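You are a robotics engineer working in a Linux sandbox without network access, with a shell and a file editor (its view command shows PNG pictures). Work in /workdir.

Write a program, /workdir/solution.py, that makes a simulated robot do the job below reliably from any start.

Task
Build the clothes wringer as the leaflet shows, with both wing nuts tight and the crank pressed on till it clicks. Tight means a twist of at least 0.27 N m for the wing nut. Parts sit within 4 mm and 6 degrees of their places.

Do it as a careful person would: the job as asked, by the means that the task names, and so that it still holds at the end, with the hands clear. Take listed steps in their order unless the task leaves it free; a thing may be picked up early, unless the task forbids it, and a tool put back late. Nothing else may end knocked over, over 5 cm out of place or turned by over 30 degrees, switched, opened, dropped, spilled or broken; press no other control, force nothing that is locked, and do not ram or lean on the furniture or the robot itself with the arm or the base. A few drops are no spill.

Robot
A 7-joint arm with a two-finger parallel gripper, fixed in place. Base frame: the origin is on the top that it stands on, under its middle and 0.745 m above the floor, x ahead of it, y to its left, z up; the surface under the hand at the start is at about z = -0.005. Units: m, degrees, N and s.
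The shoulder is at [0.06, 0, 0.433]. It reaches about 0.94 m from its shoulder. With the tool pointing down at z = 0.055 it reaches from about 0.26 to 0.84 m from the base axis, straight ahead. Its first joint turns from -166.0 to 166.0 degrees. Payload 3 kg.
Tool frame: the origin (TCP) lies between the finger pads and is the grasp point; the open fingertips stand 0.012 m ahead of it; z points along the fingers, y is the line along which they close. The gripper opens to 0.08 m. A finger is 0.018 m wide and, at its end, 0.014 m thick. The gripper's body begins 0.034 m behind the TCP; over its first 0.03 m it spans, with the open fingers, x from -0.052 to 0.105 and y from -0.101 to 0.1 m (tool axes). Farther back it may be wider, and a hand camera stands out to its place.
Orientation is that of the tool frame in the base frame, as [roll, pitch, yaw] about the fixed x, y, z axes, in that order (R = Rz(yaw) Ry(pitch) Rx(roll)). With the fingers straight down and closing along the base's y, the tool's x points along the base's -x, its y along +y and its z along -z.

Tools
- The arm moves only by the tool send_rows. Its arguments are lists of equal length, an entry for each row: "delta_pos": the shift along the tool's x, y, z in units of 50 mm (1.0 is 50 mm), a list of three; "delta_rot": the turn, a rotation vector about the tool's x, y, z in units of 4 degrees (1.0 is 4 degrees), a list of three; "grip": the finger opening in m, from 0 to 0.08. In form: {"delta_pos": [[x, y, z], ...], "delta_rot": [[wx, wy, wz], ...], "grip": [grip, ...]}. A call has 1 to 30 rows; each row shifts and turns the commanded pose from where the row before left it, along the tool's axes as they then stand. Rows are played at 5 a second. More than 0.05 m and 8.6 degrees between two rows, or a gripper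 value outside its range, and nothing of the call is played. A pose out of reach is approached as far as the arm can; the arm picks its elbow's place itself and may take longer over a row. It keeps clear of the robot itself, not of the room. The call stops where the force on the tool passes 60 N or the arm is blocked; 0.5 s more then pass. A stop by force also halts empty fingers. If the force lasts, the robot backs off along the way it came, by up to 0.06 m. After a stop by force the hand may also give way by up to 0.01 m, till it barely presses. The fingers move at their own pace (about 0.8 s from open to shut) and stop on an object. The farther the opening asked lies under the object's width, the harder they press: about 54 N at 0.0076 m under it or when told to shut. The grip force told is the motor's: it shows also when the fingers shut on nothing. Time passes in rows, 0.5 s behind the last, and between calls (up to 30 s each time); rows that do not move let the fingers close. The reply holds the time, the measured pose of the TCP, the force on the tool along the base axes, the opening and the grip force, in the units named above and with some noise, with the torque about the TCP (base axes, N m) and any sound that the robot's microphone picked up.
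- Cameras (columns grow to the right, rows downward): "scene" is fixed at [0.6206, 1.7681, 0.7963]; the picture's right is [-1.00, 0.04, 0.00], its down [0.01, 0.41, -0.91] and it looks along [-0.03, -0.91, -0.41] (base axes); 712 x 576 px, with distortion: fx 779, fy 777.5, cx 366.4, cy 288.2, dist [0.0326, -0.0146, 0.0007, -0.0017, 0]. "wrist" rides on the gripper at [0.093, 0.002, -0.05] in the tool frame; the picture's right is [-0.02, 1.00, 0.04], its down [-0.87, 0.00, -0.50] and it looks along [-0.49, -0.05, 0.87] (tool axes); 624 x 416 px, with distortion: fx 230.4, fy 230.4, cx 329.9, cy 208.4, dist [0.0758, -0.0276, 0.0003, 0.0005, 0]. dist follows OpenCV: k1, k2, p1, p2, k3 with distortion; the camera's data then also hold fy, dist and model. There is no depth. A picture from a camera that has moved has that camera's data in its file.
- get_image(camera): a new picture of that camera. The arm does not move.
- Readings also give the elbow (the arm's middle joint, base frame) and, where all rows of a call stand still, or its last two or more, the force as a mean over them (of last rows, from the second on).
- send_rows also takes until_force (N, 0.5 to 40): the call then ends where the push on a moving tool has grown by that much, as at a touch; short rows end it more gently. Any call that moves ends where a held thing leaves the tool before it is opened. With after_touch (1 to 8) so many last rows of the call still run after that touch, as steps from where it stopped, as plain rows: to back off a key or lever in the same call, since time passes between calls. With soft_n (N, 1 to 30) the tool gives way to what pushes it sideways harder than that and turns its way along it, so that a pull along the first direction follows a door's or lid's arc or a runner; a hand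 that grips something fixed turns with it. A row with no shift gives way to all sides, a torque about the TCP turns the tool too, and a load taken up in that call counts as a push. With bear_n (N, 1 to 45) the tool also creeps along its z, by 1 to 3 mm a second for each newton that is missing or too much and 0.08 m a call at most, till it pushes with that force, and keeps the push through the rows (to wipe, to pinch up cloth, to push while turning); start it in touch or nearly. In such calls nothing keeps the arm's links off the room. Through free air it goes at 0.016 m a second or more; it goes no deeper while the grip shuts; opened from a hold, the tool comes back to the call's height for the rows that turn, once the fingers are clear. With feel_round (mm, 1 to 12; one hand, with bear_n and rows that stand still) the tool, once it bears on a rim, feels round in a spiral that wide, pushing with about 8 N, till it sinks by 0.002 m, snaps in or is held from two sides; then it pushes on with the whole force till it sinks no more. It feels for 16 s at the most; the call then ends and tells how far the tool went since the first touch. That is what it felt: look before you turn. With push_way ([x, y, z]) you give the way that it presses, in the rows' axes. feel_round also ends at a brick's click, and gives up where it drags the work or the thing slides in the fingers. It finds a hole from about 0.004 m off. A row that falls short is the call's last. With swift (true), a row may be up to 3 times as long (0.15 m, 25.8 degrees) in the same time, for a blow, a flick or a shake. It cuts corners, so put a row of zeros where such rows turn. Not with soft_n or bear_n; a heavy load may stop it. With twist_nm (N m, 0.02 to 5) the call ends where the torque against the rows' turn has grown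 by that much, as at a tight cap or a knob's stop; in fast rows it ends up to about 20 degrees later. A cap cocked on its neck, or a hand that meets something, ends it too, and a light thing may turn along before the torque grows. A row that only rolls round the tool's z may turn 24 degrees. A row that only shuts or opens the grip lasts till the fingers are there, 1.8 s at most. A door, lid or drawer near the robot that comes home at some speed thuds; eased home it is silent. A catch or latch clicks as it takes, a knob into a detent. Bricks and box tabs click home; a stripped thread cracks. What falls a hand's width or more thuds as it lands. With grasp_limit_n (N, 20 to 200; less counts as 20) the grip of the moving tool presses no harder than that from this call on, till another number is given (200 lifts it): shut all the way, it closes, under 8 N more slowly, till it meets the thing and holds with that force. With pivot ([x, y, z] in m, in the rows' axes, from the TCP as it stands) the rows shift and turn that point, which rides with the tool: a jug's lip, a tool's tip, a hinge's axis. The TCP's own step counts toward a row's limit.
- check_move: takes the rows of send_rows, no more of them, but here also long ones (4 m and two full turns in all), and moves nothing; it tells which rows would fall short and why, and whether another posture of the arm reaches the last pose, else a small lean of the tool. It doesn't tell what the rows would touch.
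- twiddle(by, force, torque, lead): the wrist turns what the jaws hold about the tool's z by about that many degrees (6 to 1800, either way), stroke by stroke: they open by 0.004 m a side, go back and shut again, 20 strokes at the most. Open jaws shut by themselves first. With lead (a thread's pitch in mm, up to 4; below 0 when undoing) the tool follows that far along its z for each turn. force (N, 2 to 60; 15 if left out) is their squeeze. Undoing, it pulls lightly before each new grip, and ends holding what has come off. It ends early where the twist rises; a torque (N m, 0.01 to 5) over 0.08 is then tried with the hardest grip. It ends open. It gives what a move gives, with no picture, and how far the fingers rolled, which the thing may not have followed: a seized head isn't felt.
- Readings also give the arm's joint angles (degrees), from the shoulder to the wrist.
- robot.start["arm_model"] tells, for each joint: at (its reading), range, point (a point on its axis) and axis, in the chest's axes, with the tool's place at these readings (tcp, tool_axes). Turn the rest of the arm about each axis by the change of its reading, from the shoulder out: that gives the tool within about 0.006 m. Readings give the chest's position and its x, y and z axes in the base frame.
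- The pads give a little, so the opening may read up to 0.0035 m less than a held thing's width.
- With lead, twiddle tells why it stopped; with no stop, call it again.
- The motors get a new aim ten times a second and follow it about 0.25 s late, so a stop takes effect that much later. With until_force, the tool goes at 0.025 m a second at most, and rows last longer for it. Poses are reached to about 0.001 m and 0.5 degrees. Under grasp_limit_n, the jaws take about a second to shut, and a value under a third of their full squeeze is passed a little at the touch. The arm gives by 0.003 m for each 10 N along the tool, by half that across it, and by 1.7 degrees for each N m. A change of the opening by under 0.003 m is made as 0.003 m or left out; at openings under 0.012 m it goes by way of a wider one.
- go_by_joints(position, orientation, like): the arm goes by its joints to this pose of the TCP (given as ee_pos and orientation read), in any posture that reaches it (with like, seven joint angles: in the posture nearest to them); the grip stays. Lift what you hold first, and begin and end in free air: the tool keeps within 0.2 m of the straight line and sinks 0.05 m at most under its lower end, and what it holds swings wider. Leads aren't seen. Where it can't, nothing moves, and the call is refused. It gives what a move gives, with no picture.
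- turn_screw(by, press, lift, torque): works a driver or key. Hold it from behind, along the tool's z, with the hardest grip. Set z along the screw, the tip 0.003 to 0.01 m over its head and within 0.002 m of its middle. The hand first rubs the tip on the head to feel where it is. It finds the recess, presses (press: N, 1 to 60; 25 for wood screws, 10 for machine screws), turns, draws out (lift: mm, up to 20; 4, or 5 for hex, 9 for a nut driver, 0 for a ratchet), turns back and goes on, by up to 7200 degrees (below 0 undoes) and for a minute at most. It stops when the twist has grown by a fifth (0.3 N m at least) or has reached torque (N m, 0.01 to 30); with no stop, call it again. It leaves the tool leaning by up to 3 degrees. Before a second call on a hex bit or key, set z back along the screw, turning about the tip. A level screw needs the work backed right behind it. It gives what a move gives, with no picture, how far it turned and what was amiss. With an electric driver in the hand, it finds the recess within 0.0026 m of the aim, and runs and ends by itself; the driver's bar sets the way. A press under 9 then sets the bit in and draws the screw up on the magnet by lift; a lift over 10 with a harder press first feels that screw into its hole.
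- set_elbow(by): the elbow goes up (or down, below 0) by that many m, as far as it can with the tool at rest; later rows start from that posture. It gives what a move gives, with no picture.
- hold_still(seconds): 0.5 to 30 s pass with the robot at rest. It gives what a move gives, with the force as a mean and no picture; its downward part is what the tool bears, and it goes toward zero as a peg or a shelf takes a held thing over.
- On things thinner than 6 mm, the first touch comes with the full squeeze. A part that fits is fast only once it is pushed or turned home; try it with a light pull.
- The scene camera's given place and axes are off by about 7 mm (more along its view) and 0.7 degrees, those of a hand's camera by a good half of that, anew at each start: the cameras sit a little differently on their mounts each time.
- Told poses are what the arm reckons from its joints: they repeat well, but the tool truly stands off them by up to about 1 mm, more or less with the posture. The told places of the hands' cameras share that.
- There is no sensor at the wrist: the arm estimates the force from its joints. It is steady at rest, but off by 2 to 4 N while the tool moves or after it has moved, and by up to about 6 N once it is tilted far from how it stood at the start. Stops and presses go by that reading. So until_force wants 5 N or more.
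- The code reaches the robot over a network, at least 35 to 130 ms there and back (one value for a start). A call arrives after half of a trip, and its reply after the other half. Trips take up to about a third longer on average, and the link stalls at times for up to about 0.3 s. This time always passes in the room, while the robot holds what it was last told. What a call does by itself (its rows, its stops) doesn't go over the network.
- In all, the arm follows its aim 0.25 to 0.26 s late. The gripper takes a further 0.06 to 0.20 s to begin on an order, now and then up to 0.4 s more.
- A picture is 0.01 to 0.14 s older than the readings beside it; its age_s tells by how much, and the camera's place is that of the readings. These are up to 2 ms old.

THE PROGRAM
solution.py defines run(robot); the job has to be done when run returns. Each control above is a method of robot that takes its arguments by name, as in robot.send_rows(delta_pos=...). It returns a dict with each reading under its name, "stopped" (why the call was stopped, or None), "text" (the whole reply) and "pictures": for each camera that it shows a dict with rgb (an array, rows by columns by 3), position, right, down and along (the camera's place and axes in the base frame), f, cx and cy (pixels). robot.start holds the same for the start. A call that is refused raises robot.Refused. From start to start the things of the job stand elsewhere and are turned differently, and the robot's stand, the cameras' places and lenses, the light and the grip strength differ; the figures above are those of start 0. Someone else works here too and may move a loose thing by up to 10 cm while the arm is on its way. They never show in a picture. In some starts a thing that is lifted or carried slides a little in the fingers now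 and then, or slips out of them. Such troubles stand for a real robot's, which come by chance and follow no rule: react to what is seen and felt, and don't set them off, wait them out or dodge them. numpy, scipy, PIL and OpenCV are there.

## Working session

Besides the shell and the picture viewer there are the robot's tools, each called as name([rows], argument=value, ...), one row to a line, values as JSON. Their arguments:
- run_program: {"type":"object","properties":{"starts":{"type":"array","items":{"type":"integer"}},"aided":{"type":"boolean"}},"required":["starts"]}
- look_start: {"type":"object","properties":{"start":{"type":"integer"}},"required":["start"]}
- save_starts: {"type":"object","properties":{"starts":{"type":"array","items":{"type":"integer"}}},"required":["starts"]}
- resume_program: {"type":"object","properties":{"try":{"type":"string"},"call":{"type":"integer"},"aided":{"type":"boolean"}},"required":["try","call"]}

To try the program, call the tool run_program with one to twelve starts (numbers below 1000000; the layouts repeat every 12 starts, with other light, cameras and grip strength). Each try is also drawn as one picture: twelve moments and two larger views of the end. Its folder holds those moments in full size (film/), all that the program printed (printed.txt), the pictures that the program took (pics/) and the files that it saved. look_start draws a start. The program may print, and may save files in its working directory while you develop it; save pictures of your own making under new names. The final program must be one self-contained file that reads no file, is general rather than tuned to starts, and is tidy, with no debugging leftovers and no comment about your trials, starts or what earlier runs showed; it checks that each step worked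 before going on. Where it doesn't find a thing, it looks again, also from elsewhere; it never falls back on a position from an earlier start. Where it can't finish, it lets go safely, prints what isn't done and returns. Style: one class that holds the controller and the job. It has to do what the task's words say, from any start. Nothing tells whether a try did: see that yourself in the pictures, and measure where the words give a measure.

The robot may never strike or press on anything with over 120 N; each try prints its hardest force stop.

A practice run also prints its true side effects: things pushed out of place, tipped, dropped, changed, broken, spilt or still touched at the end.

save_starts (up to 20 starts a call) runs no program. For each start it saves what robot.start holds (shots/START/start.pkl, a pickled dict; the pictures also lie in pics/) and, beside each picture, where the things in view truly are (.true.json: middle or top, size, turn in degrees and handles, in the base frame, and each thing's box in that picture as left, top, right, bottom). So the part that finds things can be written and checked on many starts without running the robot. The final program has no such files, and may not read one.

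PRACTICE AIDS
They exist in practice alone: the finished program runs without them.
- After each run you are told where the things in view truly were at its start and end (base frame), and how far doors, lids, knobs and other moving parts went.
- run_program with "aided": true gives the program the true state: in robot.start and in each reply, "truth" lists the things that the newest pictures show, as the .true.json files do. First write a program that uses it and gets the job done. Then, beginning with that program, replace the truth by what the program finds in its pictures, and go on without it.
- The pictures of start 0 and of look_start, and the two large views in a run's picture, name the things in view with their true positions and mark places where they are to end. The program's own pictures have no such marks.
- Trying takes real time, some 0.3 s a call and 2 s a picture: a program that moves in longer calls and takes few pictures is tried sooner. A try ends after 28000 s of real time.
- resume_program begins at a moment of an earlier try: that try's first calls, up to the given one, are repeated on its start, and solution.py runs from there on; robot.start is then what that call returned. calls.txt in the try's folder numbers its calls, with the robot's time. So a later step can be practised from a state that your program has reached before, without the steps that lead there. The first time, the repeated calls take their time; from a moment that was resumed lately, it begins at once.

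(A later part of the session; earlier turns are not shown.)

```bash
cd /workdir && cat src/a_geom.py src/b_tkinds.py
```

```text
"""Builds the hand clothes wringer from its kit, step by step as its leaflet shows."""
from types import SimpleNamespace as Record

import cv2
import numpy as np
from scipy import ndimage
from scipy.sparse import csr_matrix
from scipy.sparse.csgraph import dijkstra
from scipy.spatial import ConvexHull
from scipy.spatial.transform import Rotation

MM = 0.001
LET_GO = 5 * MM  # how much wider than a part the fingers open to let it go
FREE_AIR = 14 * MM  # the room that the hand keeps when it moves quickly
SEEN = 0.27  # the share of its edges that the pictures must bear out for a part to count as there
TIGHT = 0.52  # the twist that a wing nut gets (N m), well over the 0.27 asked for
EX, EY, EZ = np.eye(3)
LEVEL = (np.eye(3), (20, 20, 0.1, 0.02, 0.02, 20))  # the freedom of a thing that slides on a level top


# ---------------------------------------------------------------- poses

def unit(v):
    v = np.asarray(v, float)
    return v / (np.sqrt((v * v).sum(-1, keepdims=True)) + 1e-12)


def norm(v):
    return float(np.linalg.norm(v))


def dot(a, b):
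    return (a * b).sum(-1)


def cross(a, b):
    return np.array([a[1] * b[2] - a[2] * b[1], a[2] * b[0] - a[0] * b[2], a[0] * b[1] - a[1] * b[0]])


def rotation(vector):
    return cv2.Rodrigues(np.array(vector, float))[0]


def rotvec(matrix):
    return Rotation.from_matrix(matrix[:3, :3]).as_rotvec()


def pose(axes, place):
    T = np.eye(4)
    T[:3, :3], T[:3, 3] = axes, place
    return T


def shift(vector):
    return pose(np.eye(3), vector)


def raised(T, height):
    return shift(EZ * height) @ T


def at_mm(x, y, z):
    return shift(np.array([x, y, z]) * MM)


def turn(axis, degrees):
    return pose(rotation(unit(axis) * np.radians(degrees)), 0)


def inverse(T):
    return pose(T[:3, :3].T, -T[:3, 3] @ T[:3, :3])


def apply(T, points):
    return np.asarray(points, float) @ T[:3, :3].T + T[:3, 3]


def about(point, T):
    """The turn T, made about a point instead of the origin."""
    return shift(point) @ T @ shift(-np.asarray(point))


def angle(a, b):
    return float(np.degrees(np.arctan2(norm(cross(a, b)), a @ b)))


def turn_between(A, B):
    return float(np.degrees(np.arccos(np.clip((np.sum(A[:3, :3] * B[:3, :3]) - 1) / 2, -1, 1))))


def rounded(T):
    """A pose as finely as the robot keeps it, so that rows add up without drift."""
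    return pose(T[:3, :3], T[:3, 3].round(4))


def swing(a, b):
    """The shortest turn that takes direction a to direction b."""
    axis = cross(a, b)
    return turn(axis if norm(axis) > 1e-9 else cross(a, EX + EY / 3), angle(a, b))


# ---------------------------------------------------------------- solids: unions of convex pieces

def box(x0, x1, y0, y1, z0, z1):
    return np.array([[x, y, z] for x in (x0, x1) for y in (y0, y1) for z in (z0, z1)], float)


def circle(radius, z, x=0.0, y=0.0, sides=20):
    a = (np.arange(sides) + 0.5) * 2 * np.pi / sides
    r = radius * (1 + 2.5 / sides ** 2)
    return np.c_[x + r * np.cos(a), y + r * np.sin(a), np.full(sides, float(z))]


def rod(radius, z0, z1, x=0.0, y=0.0, sides=20):
    return np.vstack([circle(radius, z, x, y, sides) for z in (z0, z1)])


def solid(pieces, holes=(), step=2.5, scale=1.0):
    """A solid from the corners of its pieces and the rims of its holes (mm), with points along its edges."""
    planes, edges, count = [], [], 0
    for corners in pieces:
        hull = ConvexHull(corners)
        faces = hull.equations
        planes.append(faces[np.unique(faces.round(4) + 0.0, axis=0, return_index=True)[1]])
        for f, (triangle, beside) in enumerate(zip(hull.simplices + count, hull.neighbors)):
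            for k, g in enumerate(beside):
                if f < g and faces[f, :3] @ faces[g, :3] < 0.9999:
                    edges.append((triangle[k - 1], triangle[k - 2], faces[f, :3], faces[g, :3], False))
        count += len(corners)
    for rim, normal in holes:
        edges += [(count + k, count + (k + 1) % len(rim), normal, normal, True) for k in range(len(rim))]
        count += len(rim)
    corners = np.vstack(list(pieces) + [rim for rim, _ in holes])
    first, second, left, right, drawn = (np.array(column) for column in zip(*edges))
    counts = np.maximum(1, np.round(np.linalg.norm(corners[second] - corners[first], axis=1) / step)).astype(int)
    edge = np.repeat(np.arange(len(edges)), counts)
    share = np.concatenate([(np.arange(n) + 0.5) / n for n in counts])[:, None]
    size = scale * MM
    a, b = corners[first[edge]] * size, corners[second[edge]] * size
    points, along, left, right = a + (b - a) * share, unit(b - a), left[edge], right[edge]
    s = Record(planes=np.vstack(planes) * [1, 1, 1, size], corners=np.vstack(pieces) * size,
               pieces=[p * size for p in pieces], starts=np.cumsum([0] + [len(p) for p in planes[:-1]]))
    s.middle, s.half = (s.corners.min(0) + s.corners.max(0)) / 2, np.ptp(s.corners, axis=0) / 2
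    s.radius = np.linalg.norm(s.corners - s.middle, axis=1).max()
    filled = sum(distance(s, points + 0.2 * MM * (np.cos(t) * left + np.sin(t) * np.cross(along, left))) < 0
                 for t in (np.arange(16) + 0.5) * np.pi / 8)
    smooth = (np.sum(left * right, 1) > 0.85) & ~drawn[edge]
    keep = drawn[edge] | np.where(smooth, filled <= 8, (filled != 8) & (filled < 15))
    s.points, s.along, s.left, s.right, s.smooth = (v[keep] for v in (points, along, left, right, smooth))
    s.src = (first[edge][keep], second[edge][keep], share[keep])  # DEV
    return s


def distance(s, points):
    """Signed distance of points from a solid, a little short of the truth near its edges."""
    heights = s.planes[:, :3] @ points.T + s.planes[:, 3:]
    return np.min([h.max(0) for h in np.split(heights, s.starts[1:])], axis=0)


def gap(a, b, limit):
    """The distance between two (solid, pose) pairs, where it is under the limit."""
    least = limit
    for (s, S), (t, T) in ((a, b), (b, a)):
        relative = inverse(S) @ T
        if np.any(np.abs(apply(relative, t.middle) - s.middle) > s.half + t.radius + limit):
            return limit
        points = apply(relative, t.points)
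        points = points[np.all(np.abs(points - s.middle) < s.half + limit, axis=1)]
        if len(points):
            least = min(least, distance(s, points).min())
    return least


def hidden(s, points, eye, slack=0.3 * MM):
    """Which of the points the solid hides from the eye (all in the solid's axes)."""
    planes = s.planes.astype(np.float32)
    near = planes[:, :3] @ points.T.astype(np.float32) + (planes[:, 3:] + np.float32(slack))
    far = (planes[:, :3] @ eye + planes[:, 3] + slack).astype(np.float32)[:, None]
    crossing = near / (near - far + np.float32(1e-12))
    enter = np.where(near > 0, np.where(far > 0, 2, crossing), 0)
    leave = np.where((far > 0) & (near <= 0), crossing, 1)
    cuts = s.starts[1:]
    return np.any([a.max(0) < b.min(0) for a, b in zip(np.split(enter, cuts), np.split(leave, cuts))], axis=0)


def edges_seen(s, eye):
    """Indices of the edge points of a solid that show from the eye (in the solid's axes)."""
    sight = eye - s.points
    left, right = np.sum(sight * s.left, 1) > 0, np.sum(sight * s.right, 1) > 0
    index = np.flatnonzero(np.where(s.smooth, left ^ right, left | right))
    return index[~hidden(s, s.points[index], eye)]


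def kit(scale, hand):
    """The kinds of part. rests: which way is down, in the part's axes, and the turn after which it looks the same.

    A large part lies as its first rest tells, unless it has fallen.
    """
    upright, on_side, still = (-EZ, 180), (EX, 180), (-EZ, 1)
    table = {
        "pan": (1, "blue", pan_shape(), [upright, (EZ, 180), (EY, 360), (EX, 360)]),
        "top roller": (1, "red", roller_shape(118.2), [on_side]),
        "bar": (1, "brown", bar_shape(), [upright, (EY, 360), (unit([0, 0.61, 0.79]), 360)]),
        "drive roller": (1, "pale", roller_shape(DRIVE_END), [(EX, 360)]),
        "shelf": (1, "pale", shelf_shape(), [upright, (EY, 180)]),
        "fork": (2, "red", fork_shape(), [upright, (EX, 360), (EY, 360), (EZ, 180)]),
        "guide": (2, "yellow", tube_shape(10.43, 3.9, 22.8), [still, on_side]),
        "crank": (1, "black and brown", crank_shape(), [(unit([0.21, 0, -1]), 360), (EY, 360), (-EY, 360)]),
        "nut": (2, "brass", nut_shape(), [upright] + [(unit([x, 1, 0]), 360) for x in (0, 0.33, -0.33)]),
        "block": (2, "black", block_shape(), [upright, (EX, 360), (EY, 360)]),
        "washer": (2, "steel and pale", tube_shape(10.6, 3.9, 3.0), [still]),
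        "spring": (2, "steel", tube_shape(7.1, 4.9, 20.7), [still, on_side])}
    kinds = {}
    for name, (count, colour, shape, rests) in table.items():
        large = np.ptp(np.vstack(shape[0]), axis=0).max() > 100
        s = solid(*shape, step=4 if large else 2, scale=scale)
        clear = [grasp for grasp in grasps(name, scale)
                 if all(gap(piece, (s, np.eye(4)), MM) > 0.8 * MM for piece in hand(grasp.G, grasp.width + 12 * MM))]
        kinds[name] = Record(name=name, count=count, colour=colour, rests=rests[:1] if large else rests, falls=rests,
                             large=large, tube=rests[0] is still, solid=s, grasps=clear)
    thin = kinds["washer"].solid
    thin.left = thin.right = np.sign(thin.points - thin.middle) * EZ
    return kinds


def grasps(name, scale):
    """The ways to hold a kind of part.

    G is the tool's pose in the part's axes as the fingers close, and H once the part is lifted. fits: it may go into
    its seat so. firm: it sits in the fingers just so. grounded: the fingertips go down till they touch the table.
    """
    found = []

    def add(centre, closing, approach, width, depths, pitches, cost=0.0, roll=0.0, squares=False, **traits):
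        base = pose(np.array([cross(closing, approach), closing, approach]).T, np.array(centre) * scale * MM)
        for rank, depth in enumerate(depths):
            for pitch in pitches:
                G, H = (base @ turn(EX, r) @ turn(EY, pitch) @ at_mm(0, 0, -depth) for r in (roll, 0 if squares else roll))
                found.append(Record(G=G, H=H, width=width * scale * MM, cost=cost + 0.4 * rank,
                                    **{"fits": True, "firm": True, "grounded": False, **traits}))

    def add_by_tips(lowest, closing, down, width, leans, cost, **traits):
        """Grasps in which the lowest corners of the fingertips close on a given point."""
        for lean in leans:
            tipped = turn(closing, lean)[:3, :3]
            corner = 8.7 / scale * np.sign(lean) * (tipped @ cross(down, closing))
            add(lowest - corner, closing, tipped @ down, width, [12], [0], cost, fits=False, grounded=True, **traits)

    steep, slanted = (0, 8, -8, 16, -16, 24, -24, 31, -31), (38, -38, 45, -45, 52, -52, 60, -60)
    across = (75, -75, 90, -90, 110, -110)
    if name == "pan":
        for x in (0, 16, -16, 24, -24, 32, -32):
            add((x, 0, 15), EY, -EZ, 53.6, [6.5], steep[:3], abs(x) / 50)
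        add((74, 0, 10.4), EY, -EZ, 53.6, [6], slanted + (120, -120, 128, -128, 135, -135), 2, fits=False)
        for side in SIDES:
            add((0, -20, 10.4), side * EZ, EY, 20.8, [3], steep[:5], 2, fits=False)
    elif "roller" in name:
        for z in (0, 14, -14, 26, -26):
            for side in SIDES:
                add((0, 0, z), side * EY, EX, 2 * ROLLER_RADIUS, [3], steep, abs(z) / 50)
    elif name == "fork":
        for y in (0, 11, -11):
            add((0, y, 54), EX, -EZ, 23.6, [4, 7], steep, abs(y) / 40)
        add((0, 0, 48), EX, -EZ, 23.6, [4], slanted, 0.5)
        add((0, 0, 48), EY, -EZ, 39.6, [4, 6], slanted, 1)
        for closing, width in ((EX, 23.6), (EY, 39.6)):
            add((0, 0, 30), closing, -EZ, width, [5], across, 1, fits=False)
            add((0, 0, 12), closing, -EZ, width, [4], (128, -128, 135, -135, 142, -142, 180), 1, fits=False)
    elif name == "block":
        for y in (0, 6, -6, 11, -11):
            add((0, y, 9), EX, -EZ, 23.6, [5, 8], steep if y else steep + slanted, abs(y) / 40)
        add((0, 0, 8), EY, -EZ, 39.6, [5, 7], steep + slanted, 3)
        for closing, width in ((EX, 23.6), (EY, 39.6)):
            add((0, 0, 7), closing, -EZ, width, [6], across + (135, -135, 160, -160), 1, fits=False)
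    elif name in ("spring", "guide"):
        width, depths = (15, [4, 7, 10, 12]) if name == "spring" else (20.9, [3, 7.5, 10])
        add((0, 0, 14), EY, -EZ, width, depths, steep + slanted)
        add((0, 0, 11), EY, -EZ, width, [7], across[:4], 1, fits=False)
        add((0, 0, 11), EZ, EX, 20.7 if name == "spring" else 22.8, [7], steep[:1], 3, fits=False)
    elif name == "washer":
        add((0, 0, 1.5), EY, -EZ, 21.2, [8, 9.5, 11], steep[:3])
    elif name == "bar":
        for x in (0, 18, -18, 34, -34):
            add((x, 0, 22), EY, -EZ, 16.2, [6.5, 9], steep, abs(x) / 25)
            for roll in (10, -10):
                add((x, 0, 22), EY, -EZ, 17.2, [9, 11, 13], steep, 2.5 + abs(x) / 25, roll, True, fits=False)
            for roll in (14, -14, 20, -20, 25, -25):
                _, closing, up = turn(EX, roll)[:3, :3].T
                edge = np.array([x, -27.6 * np.sign(roll), 17.5 * abs(closing[2]) / scale + 0.7])
                reach = (np.array([x, 8.1 * np.sign(roll), 26.5]) - edge) @ closing
                add_by_tips(edge + closing * reach / 2, closing, -up, abs(reach), (0, 12, -12, 24, -24), abs(roll) / 3, firm=False)
        for side in SIDES:
            for roll in (0, 18, -18, 26, -26):
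                add((0, -20, 5.7), side * EZ, EY, 11.4 + abs(roll) / 8, [4], steep[:5], 2 + abs(roll) / 10, roll, True, fits=False)
        for x in (0, 62, -62, 82, -82, 102, -102):
            add((x, 0, 6), EY, -EZ, 55.2, [9, 13], steep[:1] + steep[3:] + slanted[:4], 2 + abs(x) / 25, fits=False)
    elif name == "nut":
        add((0, 0, 8), EY, -EZ, 14.9, [6], steep[:5])
        add((0, 0, 19), EX, -EZ, 37.7, [2], steep[:5], 1)
        for tips in unit([[x, y, 0] for x in SIDES for y in (0, 0.3, -0.3)]):
            for down in (cross(EZ, tips), cross(tips, EZ)):
                add_by_tips(EZ * 17.5 + down * (7.46 - 2 / scale), tips, down, 37.7 - 3 * abs(tips[1]),
                            (0, 20, -20) + slanted[:6], 1)
    elif name == "shelf":
        for x in (0, 20, -20, 36, -36):
            for roll in (14, -14, 0):
                add((x, 0, 4.2), EY, -EZ, 35.3 if roll else 34.3, [9.5], steep[:5], abs(x) / 25, roll)
        for x in (0, 35, -35, 70, -70):
            for side in SIDES:
                add((x, -11, 4.2), side * EZ, EY, 8.4, [4], steep[:5], 1 + abs(x) / 25, fits=False)
    elif name == "crank":
        for side in SIDES:
            add((0, 0, 12), side * EY, -EZ, 19.4, [3, 6], (24, 31, 38, 45, 52, -24, -31, -38, -45, -52))
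            for closing in (EX, EY):
                add((37, 0, 50), side * closing, -EZ, 16.7, [4, 8], (0, 16, -16) + slanted + across, 1, fits=False)
            for up in SIDES:
                add((3, 0, 9.45), side * EZ, up * EY, 18.9, [4], (0, 16, -16), 2, fits=False)
    return found


def pinches(s, T):
    """Ways to pinch a part from above however it lies, deepest first. It may turn between the pads."""
    points, found = apply(T, s.points), []
    for heading in range(0, 360, 15):
        for aside in (0, 5, -5):
            over = shift(points.mean(0)) @ turn(EZ, heading) @ turn(EY, 180) @ at_mm(aside, 0, 0)
            x, y, _ = apply(inverse(over), points).T
            low, high = (end(y[np.abs(x) < 10 * MM]) for end in (np.min, np.max))
            beside = [x[beyond] for beyond in (y < low - MM, y > high + MM) if beyond.any()]
            wedged = any(sides.min() < 0 < sides.max() for sides in beside)
            found += [Record(G=(G := inverse(T) @ over @ shift(EY * (low + high) / 2) @ turn(EY, pitch) @ at_mm(0, 0, -depth)),
                             H=G, width=high - low, cost=(depth / 7) ** 3 + abs(aside) / 5 + len(beside), fits=False,
                             firm=False, grounded=False)
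                      for pitch in (0, 20, -20, 38, -38) for depth in (5, 7.5, 10, 12.5) if high - low < 0.066 and not wedged]
    return sorted(found, key=lambda grasp: grasp.cost)


def lookalikes(kind, T):
    """The poses in which a part looks as it does at T; a round one that lies is turned with its x about down."""
    if not kind.tube and "roller" not in kind.name:
        return [T] if kind.name == "crank" else [T, T @ turn(EZ, 180)]
    flip = about(kind.solid.middle, turn(EX, 180))
    if abs(T[2, 2]) > 0.7:
        return [(T if T[2, 2] > 0 else T @ flip) @ turn(EZ, a) for a in range(0, 360, 15)]
    T = T @ turn(EZ, np.degrees(np.arctan2(-T[2, 1], -T[2, 0])))
    return [P @ turn(EZ, a) for P in [T, T @ flip][:1 if kind.name == "drive roller" else 2] for a in (0, 10, -10, 20, -20)]


def unspun(kind, T, like):
    """The pose T, but for a round part without the turn about its own axis that sets it apart from the other pose."""
    if not kind.tube and "roller" not in kind.name:
        return T
    return pose(swing(like[:3, 2], T[:3, 2])[:3, :3] @ like[:3, :3], T[:3, 3])


def backward(T):
    """The way up that keeps to the plane of the pads, for the tool at T."""
    return unit(EZ - T[:3, 1] * T[2, 1])
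```

```bash
cd /workdir && cat src/b_shapes.py src/c_vision.py src/d_find.py
```

```text
# ---------------------------------------------------------------- the kit (mm, at the nominal size)
# The frame's axes: x runs to the crank end, y to the back, z up from the board that it stands on.

SIDES = (1, -1)
POST_X, POST_TOP, SILL_TOP = 103.15, 139.3, 41.0
STUD_Y, STUD_TOP = 21.0, 167.2
PIN_X, PIN_Y, PIN_FOOT, PIN_TOP = 66.9, -52.35, 64.45, 91.9
ROLLER_RADIUS, SHAFT_RADIUS, DRIVE_END = 19.15, 4.7, 137.5
BAR_THICK = 11.4
BOARD_TOP, BOARD_X, BOARD_Y = -0.5, (-409.0, 409.0), (-218.2, 94.2)
TABLE_TOP = -10.0


def frame_shape():
    pieces = [box(-125.6, 125.6, -71.3, 42.7, 3, 10.2)]
    for s in SIDES:
        pieces += [box(s * 95.95, s * 110.3, t * 14.65, t * 27.2, 10.2, POST_TOP) for t in SIDES]
        pieces += [box(s * 95.95, s * 110.3, -14.65, 14.65, 10.2, SILL_TOP),
                   rod(3.7, POST_TOP, STUD_TOP, s * POST_X, -s * STUD_Y, 12),
                   rod(6.1, 10.2, PIN_FOOT, s * PIN_X, PIN_Y, 12), rod(3.5, PIN_FOOT, PIN_TOP, s * PIN_X, PIN_Y, 12)]
    return pieces, []


def rests_shape():
    """The battens, chocks and pegs on the kit's board."""
    spots = [(-357.7, 9.7, 28.4, 4.9), (-357.7, -133.1, 28.4, 4.9), (109.6, -176.6, 4.7, 20.7), (195.5, -176.6, 4.7, 20.7),
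             (193.6, -109.8, 5.5, 9.4), (381.4, -95.7, 3.7, 13.3), (381.4, -171.7, 3.7, 13.3)]
    spots += [(x + s * 21, y, 5, 7) for x in (-195, -273) for y in (-3.5, -120) for s in SIDES]
    return ([box(x - a, x + a, y - b, y + b, BOARD_TOP, 7.4) for x, y, a, b in spots]
            + [rod(3.7, BOARD_TOP, 10.5, 381.4, y, 12) for y in (54, -19.4)]), []


def pan_shape():
    walls = [box(-91.3, 91.3, s * 24.3, s * 26.8, 0, 20.8) for s in SIDES]
    ends = [box(s * 88.8, s * 91.3, -24.3, 24.3, 0, 20.8) for s in SIDES]
    return walls + ends + [box(-88.8, 88.8, -24.3, 24.3, 0, 2.9)], []


def flanges(height):
    return [box(t * 8.37, t * 11.8, s * 13.65, s * 19.8, 0, height) for s in SIDES for t in SIDES]


def fork_shape():
    prongs = [box(-11.8, 11.8, s * 5.42, s * 13.65, 0, 60.3) for s in SIDES]
    return prongs + flanges(60.3) + [box(-11.8, 11.8, -5.42, 5.42, 0, 12)], []


def roller_shape(end):
    return [rod(ROLLER_RADIUS, -88.2, 88.2, sides=28), rod(SHAFT_RADIUS, 88.2, end, sides=12),
            rod(SHAFT_RADIUS, -118.2, -88.2, sides=12)], []


def block_shape():
    return [box(-11.8, 11.8, -13.65, 13.65, 0, 14.3), rod(3.6, 14.3, 23, sides=12)] + flanges(14.3), []


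def tube_shape(radius, bore, height):
    return [rod(radius, 0, height)], [(circle(bore, height, sides=16), EZ), (circle(bore, 0, sides=16), -EZ)]


def bar_shape():
    holes = [(circle(4.0, z, s * POST_X, -s * STUD_Y, 12), n) for s in SIDES for z, n in ((BAR_THICK, EZ), (0, -EZ))]
    handle = np.vstack([box(-46.5, 46.5, -8.1, 8.1, BAR_THICK, 26.5), box(-44.5, 44.5, -6.1, 6.1, 28.4, 28.5)])
    return [box(-120.5, 120.5, -27.6, 27.6, 0, BAR_THICK), handle], holes


def nut_shape():
    wing = [(6.86, 2.54), (16.82, 8.75), (18.87, 19.9), (11.72, 20.66), (6.86, 12.05)]
    hub, holes = tube_shape(7.46, 4.1, 12.54)
    return hub + [np.array([[s * x, y, z] for x, z in wing for y in (-1.45, 1.45)]) for s in SIDES], holes


def shelf_shape():
    holes = [(circle(4.2, z, s * PIN_X, 0, 12), n) for s in SIDES for z, n in ((8.4, EZ), (0, -EZ))]
    return [box(-87.9, 87.9, -17.15, 17.15, 0, 8.4)], holes


def crank_shape():
    return ([rod(9.7, 0, 18.9), box(6, 44, -6.1, 6.1, 8.6, 18.9), rod(8.37, 18.9, 63.8, 37)],
            [(circle(5, 0, sides=12), -EZ)])


def finger_shape():
    """A shut finger in tool axes: the tip with its pad, the slanted shank and the root."""
    return [box(-8.7, 8.7, 0, 14.5, -6, 12), box(-10.5, 10.5, 12, 26.4, -36, -23),
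            np.vstack([box(-8.7, 8.7, 8, 15.5, -6.1, -6), box(-10.5, 10.5, 19, 26.4, -23, -22.9)])], []


def palm_shape(camera_place):
    """The rest of the hand in tool axes: body, the box on its back, the camera with its stalk, and the flange."""
    body = np.vstack([box(-17, 17, -97, 97, -35, -34), box(-20.5, 20.5, -103, 101, -44, -40),
                      box(-26, 26, -103, 101, -108, -100)])
    camera = np.vstack([apply(shift(place) @ turn(EY, -34), box(-13, 13, -14, 14, -23, 1))
                        for place in ([88, 0, -50], camera_place / MM)])
    stalk = np.vstack([box(28, 29, -5, 5, -102, -90), box(90, 91, -5, 5, -72, -60)])
    return [body, box(-52, -26, -16, 16, -84, -46), camera, stalk, rod(46, -250, -98, sides=10),
            box(-36, 36, -100, 100, -148, -106)], []


def wrist_shape():
    """The wrist joint and the end of the forearm, which runs along z."""
    return [np.vstack([circle(radius, z, sides=8) for radius, z in ((66, -130), (66, 28), (34, 64))])], []


def robot_shape():
    """The robot's plinth, with the room that the arm keeps from it, and its trunk, in the base frame."""
    plinth = np.vstack([rod(30, -20, 135, s * 152, t * 152, 12) for s in SIDES for t in SIDES])
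    return [plinth, rod(115, 107, 520, 30, 0, 10)], []


def backdrop_shape():
    """The room that the leaflet and the laundry tub take behind the board, in the frame's axes."""
    leaflet = np.vstack([box(-350, 175, 112, 400, -20, -10), box(-350, 175, 260, 400, 269, 270)])
    return [leaflet, box(-750, -330, 105, 400, -20, 110)], []


def pad_marks(opening):
    """Points and directions along the sharp edges of the black finger pads, in tool axes."""
    lines = np.array([[(-8.3, 1.5, -6.0), (-8.3, 7, -6.0)], [(-7, 8.35, -6.0), (7, 8.35, -6.0)],
                      [(8.3, 9.66, -4), (8.3, 9.66, 6)], [(6.7, 2, 10.67), (6.7, 8.5, 10.67)],
                      [(-8.3, 0.07, -5), (-8.3, 0.07, 1)]]) * MM + EY * opening / 2
    lines = np.vstack([lines, lines * [1, -1, 1]])
    return np.vstack([np.linspace(a, b, 8) for a, b in lines]), np.repeat(unit(lines[:, 1] - lines[:, 0]), 8, 0)


# ---------------------------------------------------------------- pictures

def make_view(picture):
    """A picture with its camera: T takes camera axes to the base frame."""
    u, _, vt = np.linalg.svd(np.array([picture[k] for k in ("right", "down", "along")], float).T)
    K = np.diag([picture["f"], picture.get("fy", picture["f"]), 1.0])
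    K[:2, 2] = picture["cx"] - 0.5, picture["cy"] - 0.5
    rgb = np.ascontiguousarray(picture["rgb"], np.uint8)
    root = np.sqrt(cv2.GaussianBlur(rgb.astype(np.float32), (0, 0), 0.6) + 12) * 20
    mix = np.float32([[0.33, 0.34, 0.33], [0.9, -0.9, 0], [0.4, 0.4, -0.8]])
    told = pose(u @ vt, picture["position"])
    return Record(rgb=rgb, tone=cv2.transform(root, mix), told=told, T=told, K=K, f=float(picture["f"]),
                  dist=np.array(picture.get("dist", np.zeros(5)), float), free=np.ones(rgb.shape[:2], bool), maps={})


def project(view, points):
    """Pixels of points in the base frame; those out of the camera's sight fall far outside the picture."""
    c = (np.asarray(points) - view.T[:3, 3]) @ view.T[:3, :3]
    depth = np.maximum(c[..., 2], 1e-4)
    x, y = c[..., 0] / depth, c[..., 1] / depth
    r = np.minimum(x * x + y * y, 4.0)
    k1, k2, p1, p2, k3 = view.dist
    radial = 1 + r * (k1 + r * (k2 + r * k3)) + (r < 4) * 2 * (p1 * y + p2 * x)
    return np.stack([(x * radial + p2 * r) * view.K[0, 0] + view.K[0, 2],
                     (y * radial + p1 * r) * view.K[1, 1] + view.K[1, 2]], -1)


def camera_rays(view, pixels):
    flat = cv2.undistortPointsIter(np.asarray(pixels, float).reshape(-1, 1, 2), view.K, view.dist, None, None,
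                                   (cv2.TERM_CRITERIA_COUNT, 20, 0)).reshape(-1, 2)
    return unit(np.c_[flat, np.ones(len(flat))])


def in_sight(view, pixels, margin=4):
    """Which pixels lie in the picture and are not covered by the hand."""
    h, w = view.free.shape
    u, v = pixels[..., 0], pixels[..., 1]
    inside = (u > margin) & (v > margin) & (u < w - 1 - margin) & (v < h - 1 - margin)
    return inside & view.free[np.clip(v + 0.5, 0, h - 1).astype(int), np.clip(u + 0.5, 0, w - 1).astype(int)]


def sample(image, pixels):
    grid = np.clip(pixels, -9, 9999).astype(np.float32).reshape(len(pixels), -1, 2)
    values = cv2.remap(image, grid, None, cv2.INTER_LINEAR, borderMode=cv2.BORDER_REPLICATE)
    return values.reshape(pixels.shape[:-1] + image.shape[2:])


def unblocked(view, points, others):
    """Which points none of the other (solid, pose) pairs hides."""
    eye, clear = view.T[:3, 3], np.ones(len(points), bool)
    reach = np.linalg.norm(points - eye, axis=1)
    rays = (points - eye) / reach[:, None]
    for s, T in others:
        middle = apply(T, s.middle) - eye
        ahead = rays @ middle
        near = clear & (middle @ middle - ahead ** 2 < s.radius ** 2) & (ahead < reach + s.radius)
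        if near.any():
            back = inverse(T)
            clear[near] = ~hidden(s, apply(back, points[near]), apply(back, eye))
    return clear


def edge_pixels(view, points, along, others=()):
    """Those of the edge points that a view shows: their places, pixels and normals in the picture."""
    pixels = project(view, points)
    tangent = project(view, points + along * MM) - pixels
    per_mm = view.f * MM / np.linalg.norm(points - view.T[:3, 3], axis=1)
    keep = in_sight(view, pixels) & (np.linalg.norm(tangent, axis=1) > 0.25 * per_mm)
    keep[keep] = unblocked(view, points[keep], others)
    view.kept = keep  # DEV
    return points[keep], pixels[keep], unit(tangent[keep, ::-1] * [1, -1])


def outline(s, T, view, others=()):
    """The edge points of a solid at pose T that a view shows."""
    index = edges_seen(s, apply(inverse(T), view.T[:3, 3]))
    view.index = index  # DEV
    return edge_pixels(view, apply(T, s.points[index]), s.along[index] @ T[:3, :3].T, others)


def steps_across(view, pixels, normals, reach, count=3):
    """Offsets (px) and heights of the strongest steps in the picture across each edge point."""
    offsets = np.arange(-reach - 1.25, reach + 1.3, 0.5)
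    line = pixels[:, None] + normals[:, None] * offsets[:, None]
    side = (normals[:, ::-1] * [-1.3, 1.3])[:, None]
    profile = sum(sample(view.tone, line + side * k) for k in (-1, 0, 1)) / 3
    slope = np.linalg.norm(profile[:, 3:] - profile[:, :-3], axis=2)
    before, here, after = slope[:, :-2], slope[:, 1:-1], slope[:, 2:]
    height = np.where((here > before) & (here >= after), here, 0)
    place = offsets[1:-4] + 0.75 + 0.25 * (after - before) / np.maximum(2 * here - before - after, 1e-3) * (height > 0)
    best = np.argsort(-height, axis=1)[:, :count]
    return np.take_along_axis(place, best, 1), np.take_along_axis(height, best, 1)


def edge_terms(view, points, pixels, normals, sigma, faint=12.0):
    """For each edge point: the picture's steps near it, how far to trust them, and its pixels of shift per metre."""
    place, height = steps_across(view, pixels, normals, np.ceil(2.2 * sigma + 0.5))
    moved = project(view, points[:, None] + np.eye(3) * 1e-5) - pixels[:, None]
    return Record(points=points, place=place, trust=height ** 2 / (height ** 2 + faint ** 2),
                  gain=np.einsum("nij,nj->ni", moved, normals) / 1e-5)


def match_steps(place, trust, moved, sigma):
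    """Softly assigns edge points to steps: weight and offset for each point."""
    w = trust * np.exp(-0.5 * ((place - moved[:, None]) / sigma) ** 2)
    total = w.sum(1)
    return total / (total + 0.25), (w * place).sum(1) / (total + 1e-9)


def edge_maps(view, spread):
    """For eight directions, how much like an edge the picture is at or near each pixel (0 to 255)."""
    if spread not in view.maps:
        gx, gy = (cv2.Sobel(view.tone, -1, dx, 1 - dx, scale=1 / 8) for dx in (1, 0))
        a, b = (cv2.GaussianBlur(cv2.transform(m, np.ones((1, 3))), (0, 0), 0.6) for m in (gx * gx - gy * gy, 2 * gx * gy))
        power = cv2.magnitude(a, b) + 1e-3
        crest = power / (power + 4.5 ** 2) * np.sqrt(power / cv2.dilate(power, np.ones((3, 3))))
        disc = cv2.getStructuringElement(cv2.MORPH_ELLIPSE, (2 * spread + 1,) * 2)
        maps = []
        for t in np.arange(8, dtype=np.float32) * np.float32(np.pi / 4):
            m = cv2.convertScaleAbs(crest * np.maximum((a * np.cos(t) + b * np.sin(t)) / power, 0) ** 2, alpha=255)
            maps.append(cv2.GaussianBlur(cv2.dilate(m, disc), (0, 0), 0.7 * spread) if spread else m)
        view.maps[spread] = np.array(maps)
    return view.maps[spread]


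def edge_response(view, pixels, normals, spread):
    direction = np.round(np.arctan2(normals[:, 1], normals[:, 0]) * 8 / np.pi).astype(int) % 8
    h, w = view.free.shape
    u, v = (np.clip(pixels[..., k] + 0.5, 0, n - 1).astype(int) for k, n in enumerate((w, h)))
    return edge_maps(view, spread).ravel()[(direction * h + v) * w + u] / 255


def support(s, T, views, others=()):
    """The share of the solid's visible edges that the pictures bear out."""
    found = [edge_response(view, *outline(s, T, view, others)[1:], 0) for view in views]
    return float(np.concatenate(found).sum() / (sum(map(len, found)) + 0.05 * len(s.points)))


def best_shift(s, T, views, shifts, spread, others=(), most=60):
    """Tries the pose at each of the shifts; gives the best score and pose."""
    total, count = np.zeros(len(shifts)), 6
    for view in views:
        points, pixels, normals = outline(s, T, view, others)
        few = np.linspace(0, len(points) - 1, min(most, len(points))).astype(int)
        slopes = (project(view, points[few, None] + np.eye(3) * MM) - pixels[few, None]) / MM
        moved = (shifts @ slopes.transpose(1, 0, 2).reshape(3, -1)).reshape(len(shifts), -1, 2)
        total += edge_response(view, pixels[few] + moved, normals[few], spread).sum(1)
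        count += len(few)
    best = int(np.argmax(total))
    return total[best] / count, shift(shifts[best]) @ T


def grid(reach, step, heights=(0.0,)):
    side = np.arange(-(reach // step), reach // step + 1) * step
    return np.array([[x, y, z] for x in side for y in side for z in heights if np.hypot(x, y) <= reach])


def refine(s, T, views, sigmas=(3, 2, 1.3, 0.9, 0.6), others=(), slack=None):
    """Moves a pose until the solid's edges lie on those in the pictures.

    slack = (axes, six spreads in mm and degrees) holds the pose near the one given, along and about those axes.
    """
    axes, spreads = slack or (np.eye(3), (30, 30, 30, 60, 60, 60))
    root = np.kron(np.eye(2), axes[:3, :3].T) / (np.array(spreads) * np.repeat([MM, np.pi / 180], 3))[:, None]
    hold, gone = root.T @ root, np.zeros(6)
    for sigma in sigmas:
        middle = apply(T, s.middle)
        terms = [edge_terms(view, *seen, sigma) for view in views if len((seen := outline(s, T, view, others))[0])]
        if not terms:
            break
        J = np.vstack([np.c_[e.gain, np.cross(e.points - middle, e.gain)] for e in terms])
        place, trust = np.vstack([e.place for e in terms]), np.vstack([e.trust for e in terms])
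        x = np.zeros(6)
        for _ in range(5):
            weight, offset = match_steps(place, trust, J @ x, sigma)
            x = np.linalg.solve((J.T * weight) @ J + hold, J.T @ (weight * offset) - hold @ gone)
        T = shift(x[:3]) @ about(middle, pose(rotation(x[3:]), 0)) @ T
        gone += x
    return T


def silhouette(view, s, T, grow=0):
    """The pixels that a solid at pose T covers."""
    mask = np.zeros(view.free.shape, np.uint8)
    for piece in s.pieces:
        corners = apply(T, piece)
        if np.all((corners - view.T[:3, 3]) @ view.T[:3, 2] > 5 * MM):
            rim = cv2.convexHull(np.round(project(view, corners) * 8).astype(np.int32))
            cv2.fillConvexPoly(mask, rim, 1, shift=3)
            if grow:
                cv2.polylines(mask, [rim], True, 1, 2 * grow, shift=3)
    return mask > 0


def covered(view, things):
    """The pixels that any of the (solid, pose) pairs covers."""
    key = b"".join(T.tobytes() for _, T in things)
    if view.maps.get("things") != key:
        view.maps.update(things=key, covered=np.any([silhouette(view, s, T, 2) for s, T in things], axis=0))
    return view.maps["covered"]


def above(value, low, high):
    return np.clip((value - low) / (high - low), 0, 1)


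def colour_map(view, colour):
    """How much each pixel looks like the colour (0 to 1), judged against the grey of the kit's board."""
    if colour not in view.maps:
        r, g, b = np.moveaxis(np.log(cv2.GaussianBlur(view.rgb.astype(np.float32), (0, 0), 0.8) + 8) - view.grey, 2, 0)
        red, yellow = r - g, g - b
        plain = above(np.abs(red) + np.abs(yellow), 0.4, 0.25)
        black, brown = above(g, -0.45, -0.85) * plain, above(red, 0.1, 0.18) * above(red + yellow, 0.24, 0.36)
        slope = cv2.magnitude(*(cv2.Sobel(view.tone[..., 0], -1, dx, 1 - dx) for dx in (1, 0)))
        busy = above(cv2.medianBlur(cv2.convertScaleAbs(slope, alpha=2.5), 11).astype(np.float32), 30, 130)
        pale, steel = above(g, 0.1, 0.3) * view.board, busy * plain * above(g, -1.2, -0.6)
        found = {"blue": above(red + yellow, -0.15, -0.35), "red": above(red, 0.28, 0.42),
                 "brown": brown * above(red, 0.6, 0.45), "yellow": above(yellow - red, 0.15, 0.4),
                 "brass": above(yellow, 0.25, 0.45) * above(yellow - red, 0.05, 0.25),
                 "black": black, "black and brown": np.maximum(black, brown),
                 "pale": pale, "steel": steel, "steel and pale": np.maximum(steel, pale * above(red + yellow, 0.3, 0.2))}[colour]
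        view.maps[colour] = (found * 255).astype(np.uint8)
    return view.maps[colour]


def calibrate(views, frame, scale, lens, sigmas):
    """Fits the frame's pose, the kit's size and the true seat of the hand's camera to the frame and the pads."""
    spreads = np.r_[[20 * MM] * 3, np.radians([0.02, 0.02, 10]), [3 * MM] * 3, np.radians([0.25] * 3), 0.02]
    hold = np.diag(spreads ** -2.0)
    for sigma in sigmas:
        s, rows = solid(*frame_shape(), step=4, scale=scale), []
        for view in views:
            view.T = view.told @ lens
            whole = Record(**{**vars(view), "free": np.ones_like(view.free)})
            marks, along = pad_marks(view.opening)
            pads = edge_pixels(whole, apply(view.tool, marks), along @ view.tool[:3, :3].T)
            for seen, faint, fixed in ((outline(s, frame, view), 12, 1), (pads, 30, 0)):
                if len(seen[0]):
                    e = edge_terms(view, *seen, sigma, faint)
                    arm, sight, axes = e.points - frame[:3, 3], e.points - view.T[:3, 3], view.T[:3, :3]
                    rows.append((np.c_[e.gain * fixed, np.cross(arm, e.gain) * fixed, -e.gain @ axes,
                                       -np.cross(sight, e.gain) @ axes, np.sum(arm * e.gain, 1) * fixed],
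                                 e.place, e.trust))
        J, place, trust = (np.vstack(column) for column in zip(*rows))
        gone = np.r_[0, 0, 0, rotvec(swing(EZ, frame[:3, 2])), lens[:3, 3], rotvec(lens), 0]
        x = np.zeros(13)
        for _ in range(6):
            weight, offset = match_steps(place, trust, J @ x, sigma)
            weight = weight / sigma ** 2
            x = np.linalg.solve((J.T * weight) @ J + hold, J.T @ (weight * offset) - hold @ gone)
        frame = shift(x[:3]) @ about(frame[:3, 3], pose(rotation(x[3:6]), 0)) @ frame
        lens, scale = lens @ pose(rotation(x[9:12]), x[6:9]), scale * (1 + x[12])
    for view in views:
        view.T = view.told @ lens
    return frame, scale, lens


def views_of(place, radius, views, count=5):
    """The nearest views that show most of a ball."""
    rim = place + np.array([EX, EY, -EX, -EY, 0 * EZ]) * min(radius * 0.7, 0.025)
    shown = [v for v in views if in_sight(v, project(v, rim)).sum() >= 4 and norm(v.T[:3, 3] - place) < 0.35 + 2 * radius]
    return sorted(shown, key=lambda v: norm(v.T[:3, 3] - place))[:count]


def polish(s, starts, views, others):
    """The best supported pose reached from the given ones, also by tipping the best of them this way and that."""
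    def fitted(T):
        T = refine(s, T, views, (2.5, 2, 1.5, 1, 0.7), others)
        return support(s, T, views, others), T

    best = max(map(fitted, starts), key=lambda found: found[0])
    for _ in range(3):
        T = best[1]
        arms = np.ptp(s.corners, axis=0)
        tipped = [T @ about(s.middle, turn(axis, sign * min(16, 0.9 / np.delete(arms, k).max())))
                  for k, axis in enumerate(np.eye(3)) for sign in SIDES]
        other = max(map(fitted, tipped), key=lambda found: found[0])
        settled, best = other[0] < best[0] + 0.015, max(best, other, key=lambda found: found[0])
        if settled:
            break
    return best


def resting(s, down):
    """The pose of a solid that lies over the origin with the given direction down."""
    T = swing(down, -EZ)
    return shift(-np.r_[apply(T, s.middle)[:2], apply(T, s.corners)[:, 2].min()]) @ T


def rough_poses(kind, place, views, others, reach, floors):
    """Scored poses, best first, of a part that rests near a place on one of the floors (heights)."""
    s, found = kind.solid, []
    step = 4 * MM if kind.large else 2 * MM
    shifts = grid(reach, step, floors)
    for down, period in kind.rests:
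        lying = resting(s, down)
        for heading in range(0, period, 5 if kind.large else 12):
            T = shift(place * [1, 1, 0] + EZ * np.mean(floors)) @ turn(EZ, heading) @ lying
            found.append(best_shift(s, T, views, shifts - EZ * np.mean(floors), 3 if kind.large else 2, others, 40))
    return sorted(found, key=lambda f: -f[0])


def nearest_rest(kind, T):
    """The direction that would point down if the part lay in the rest that is nearest to its pose."""
    downs = [down for down, _ in kind.rests]
    if kind.tube or "roller" in kind.name:
        downs = [unit(-T[2, :3] * (np.abs(down) if down[2] else 1 - EZ)) for down in downs]
    return T[:3, :3] @ max(downs + [down * [-1, -1, 1] for down in downs], key=lambda down: -T[2, :3] @ down)
```

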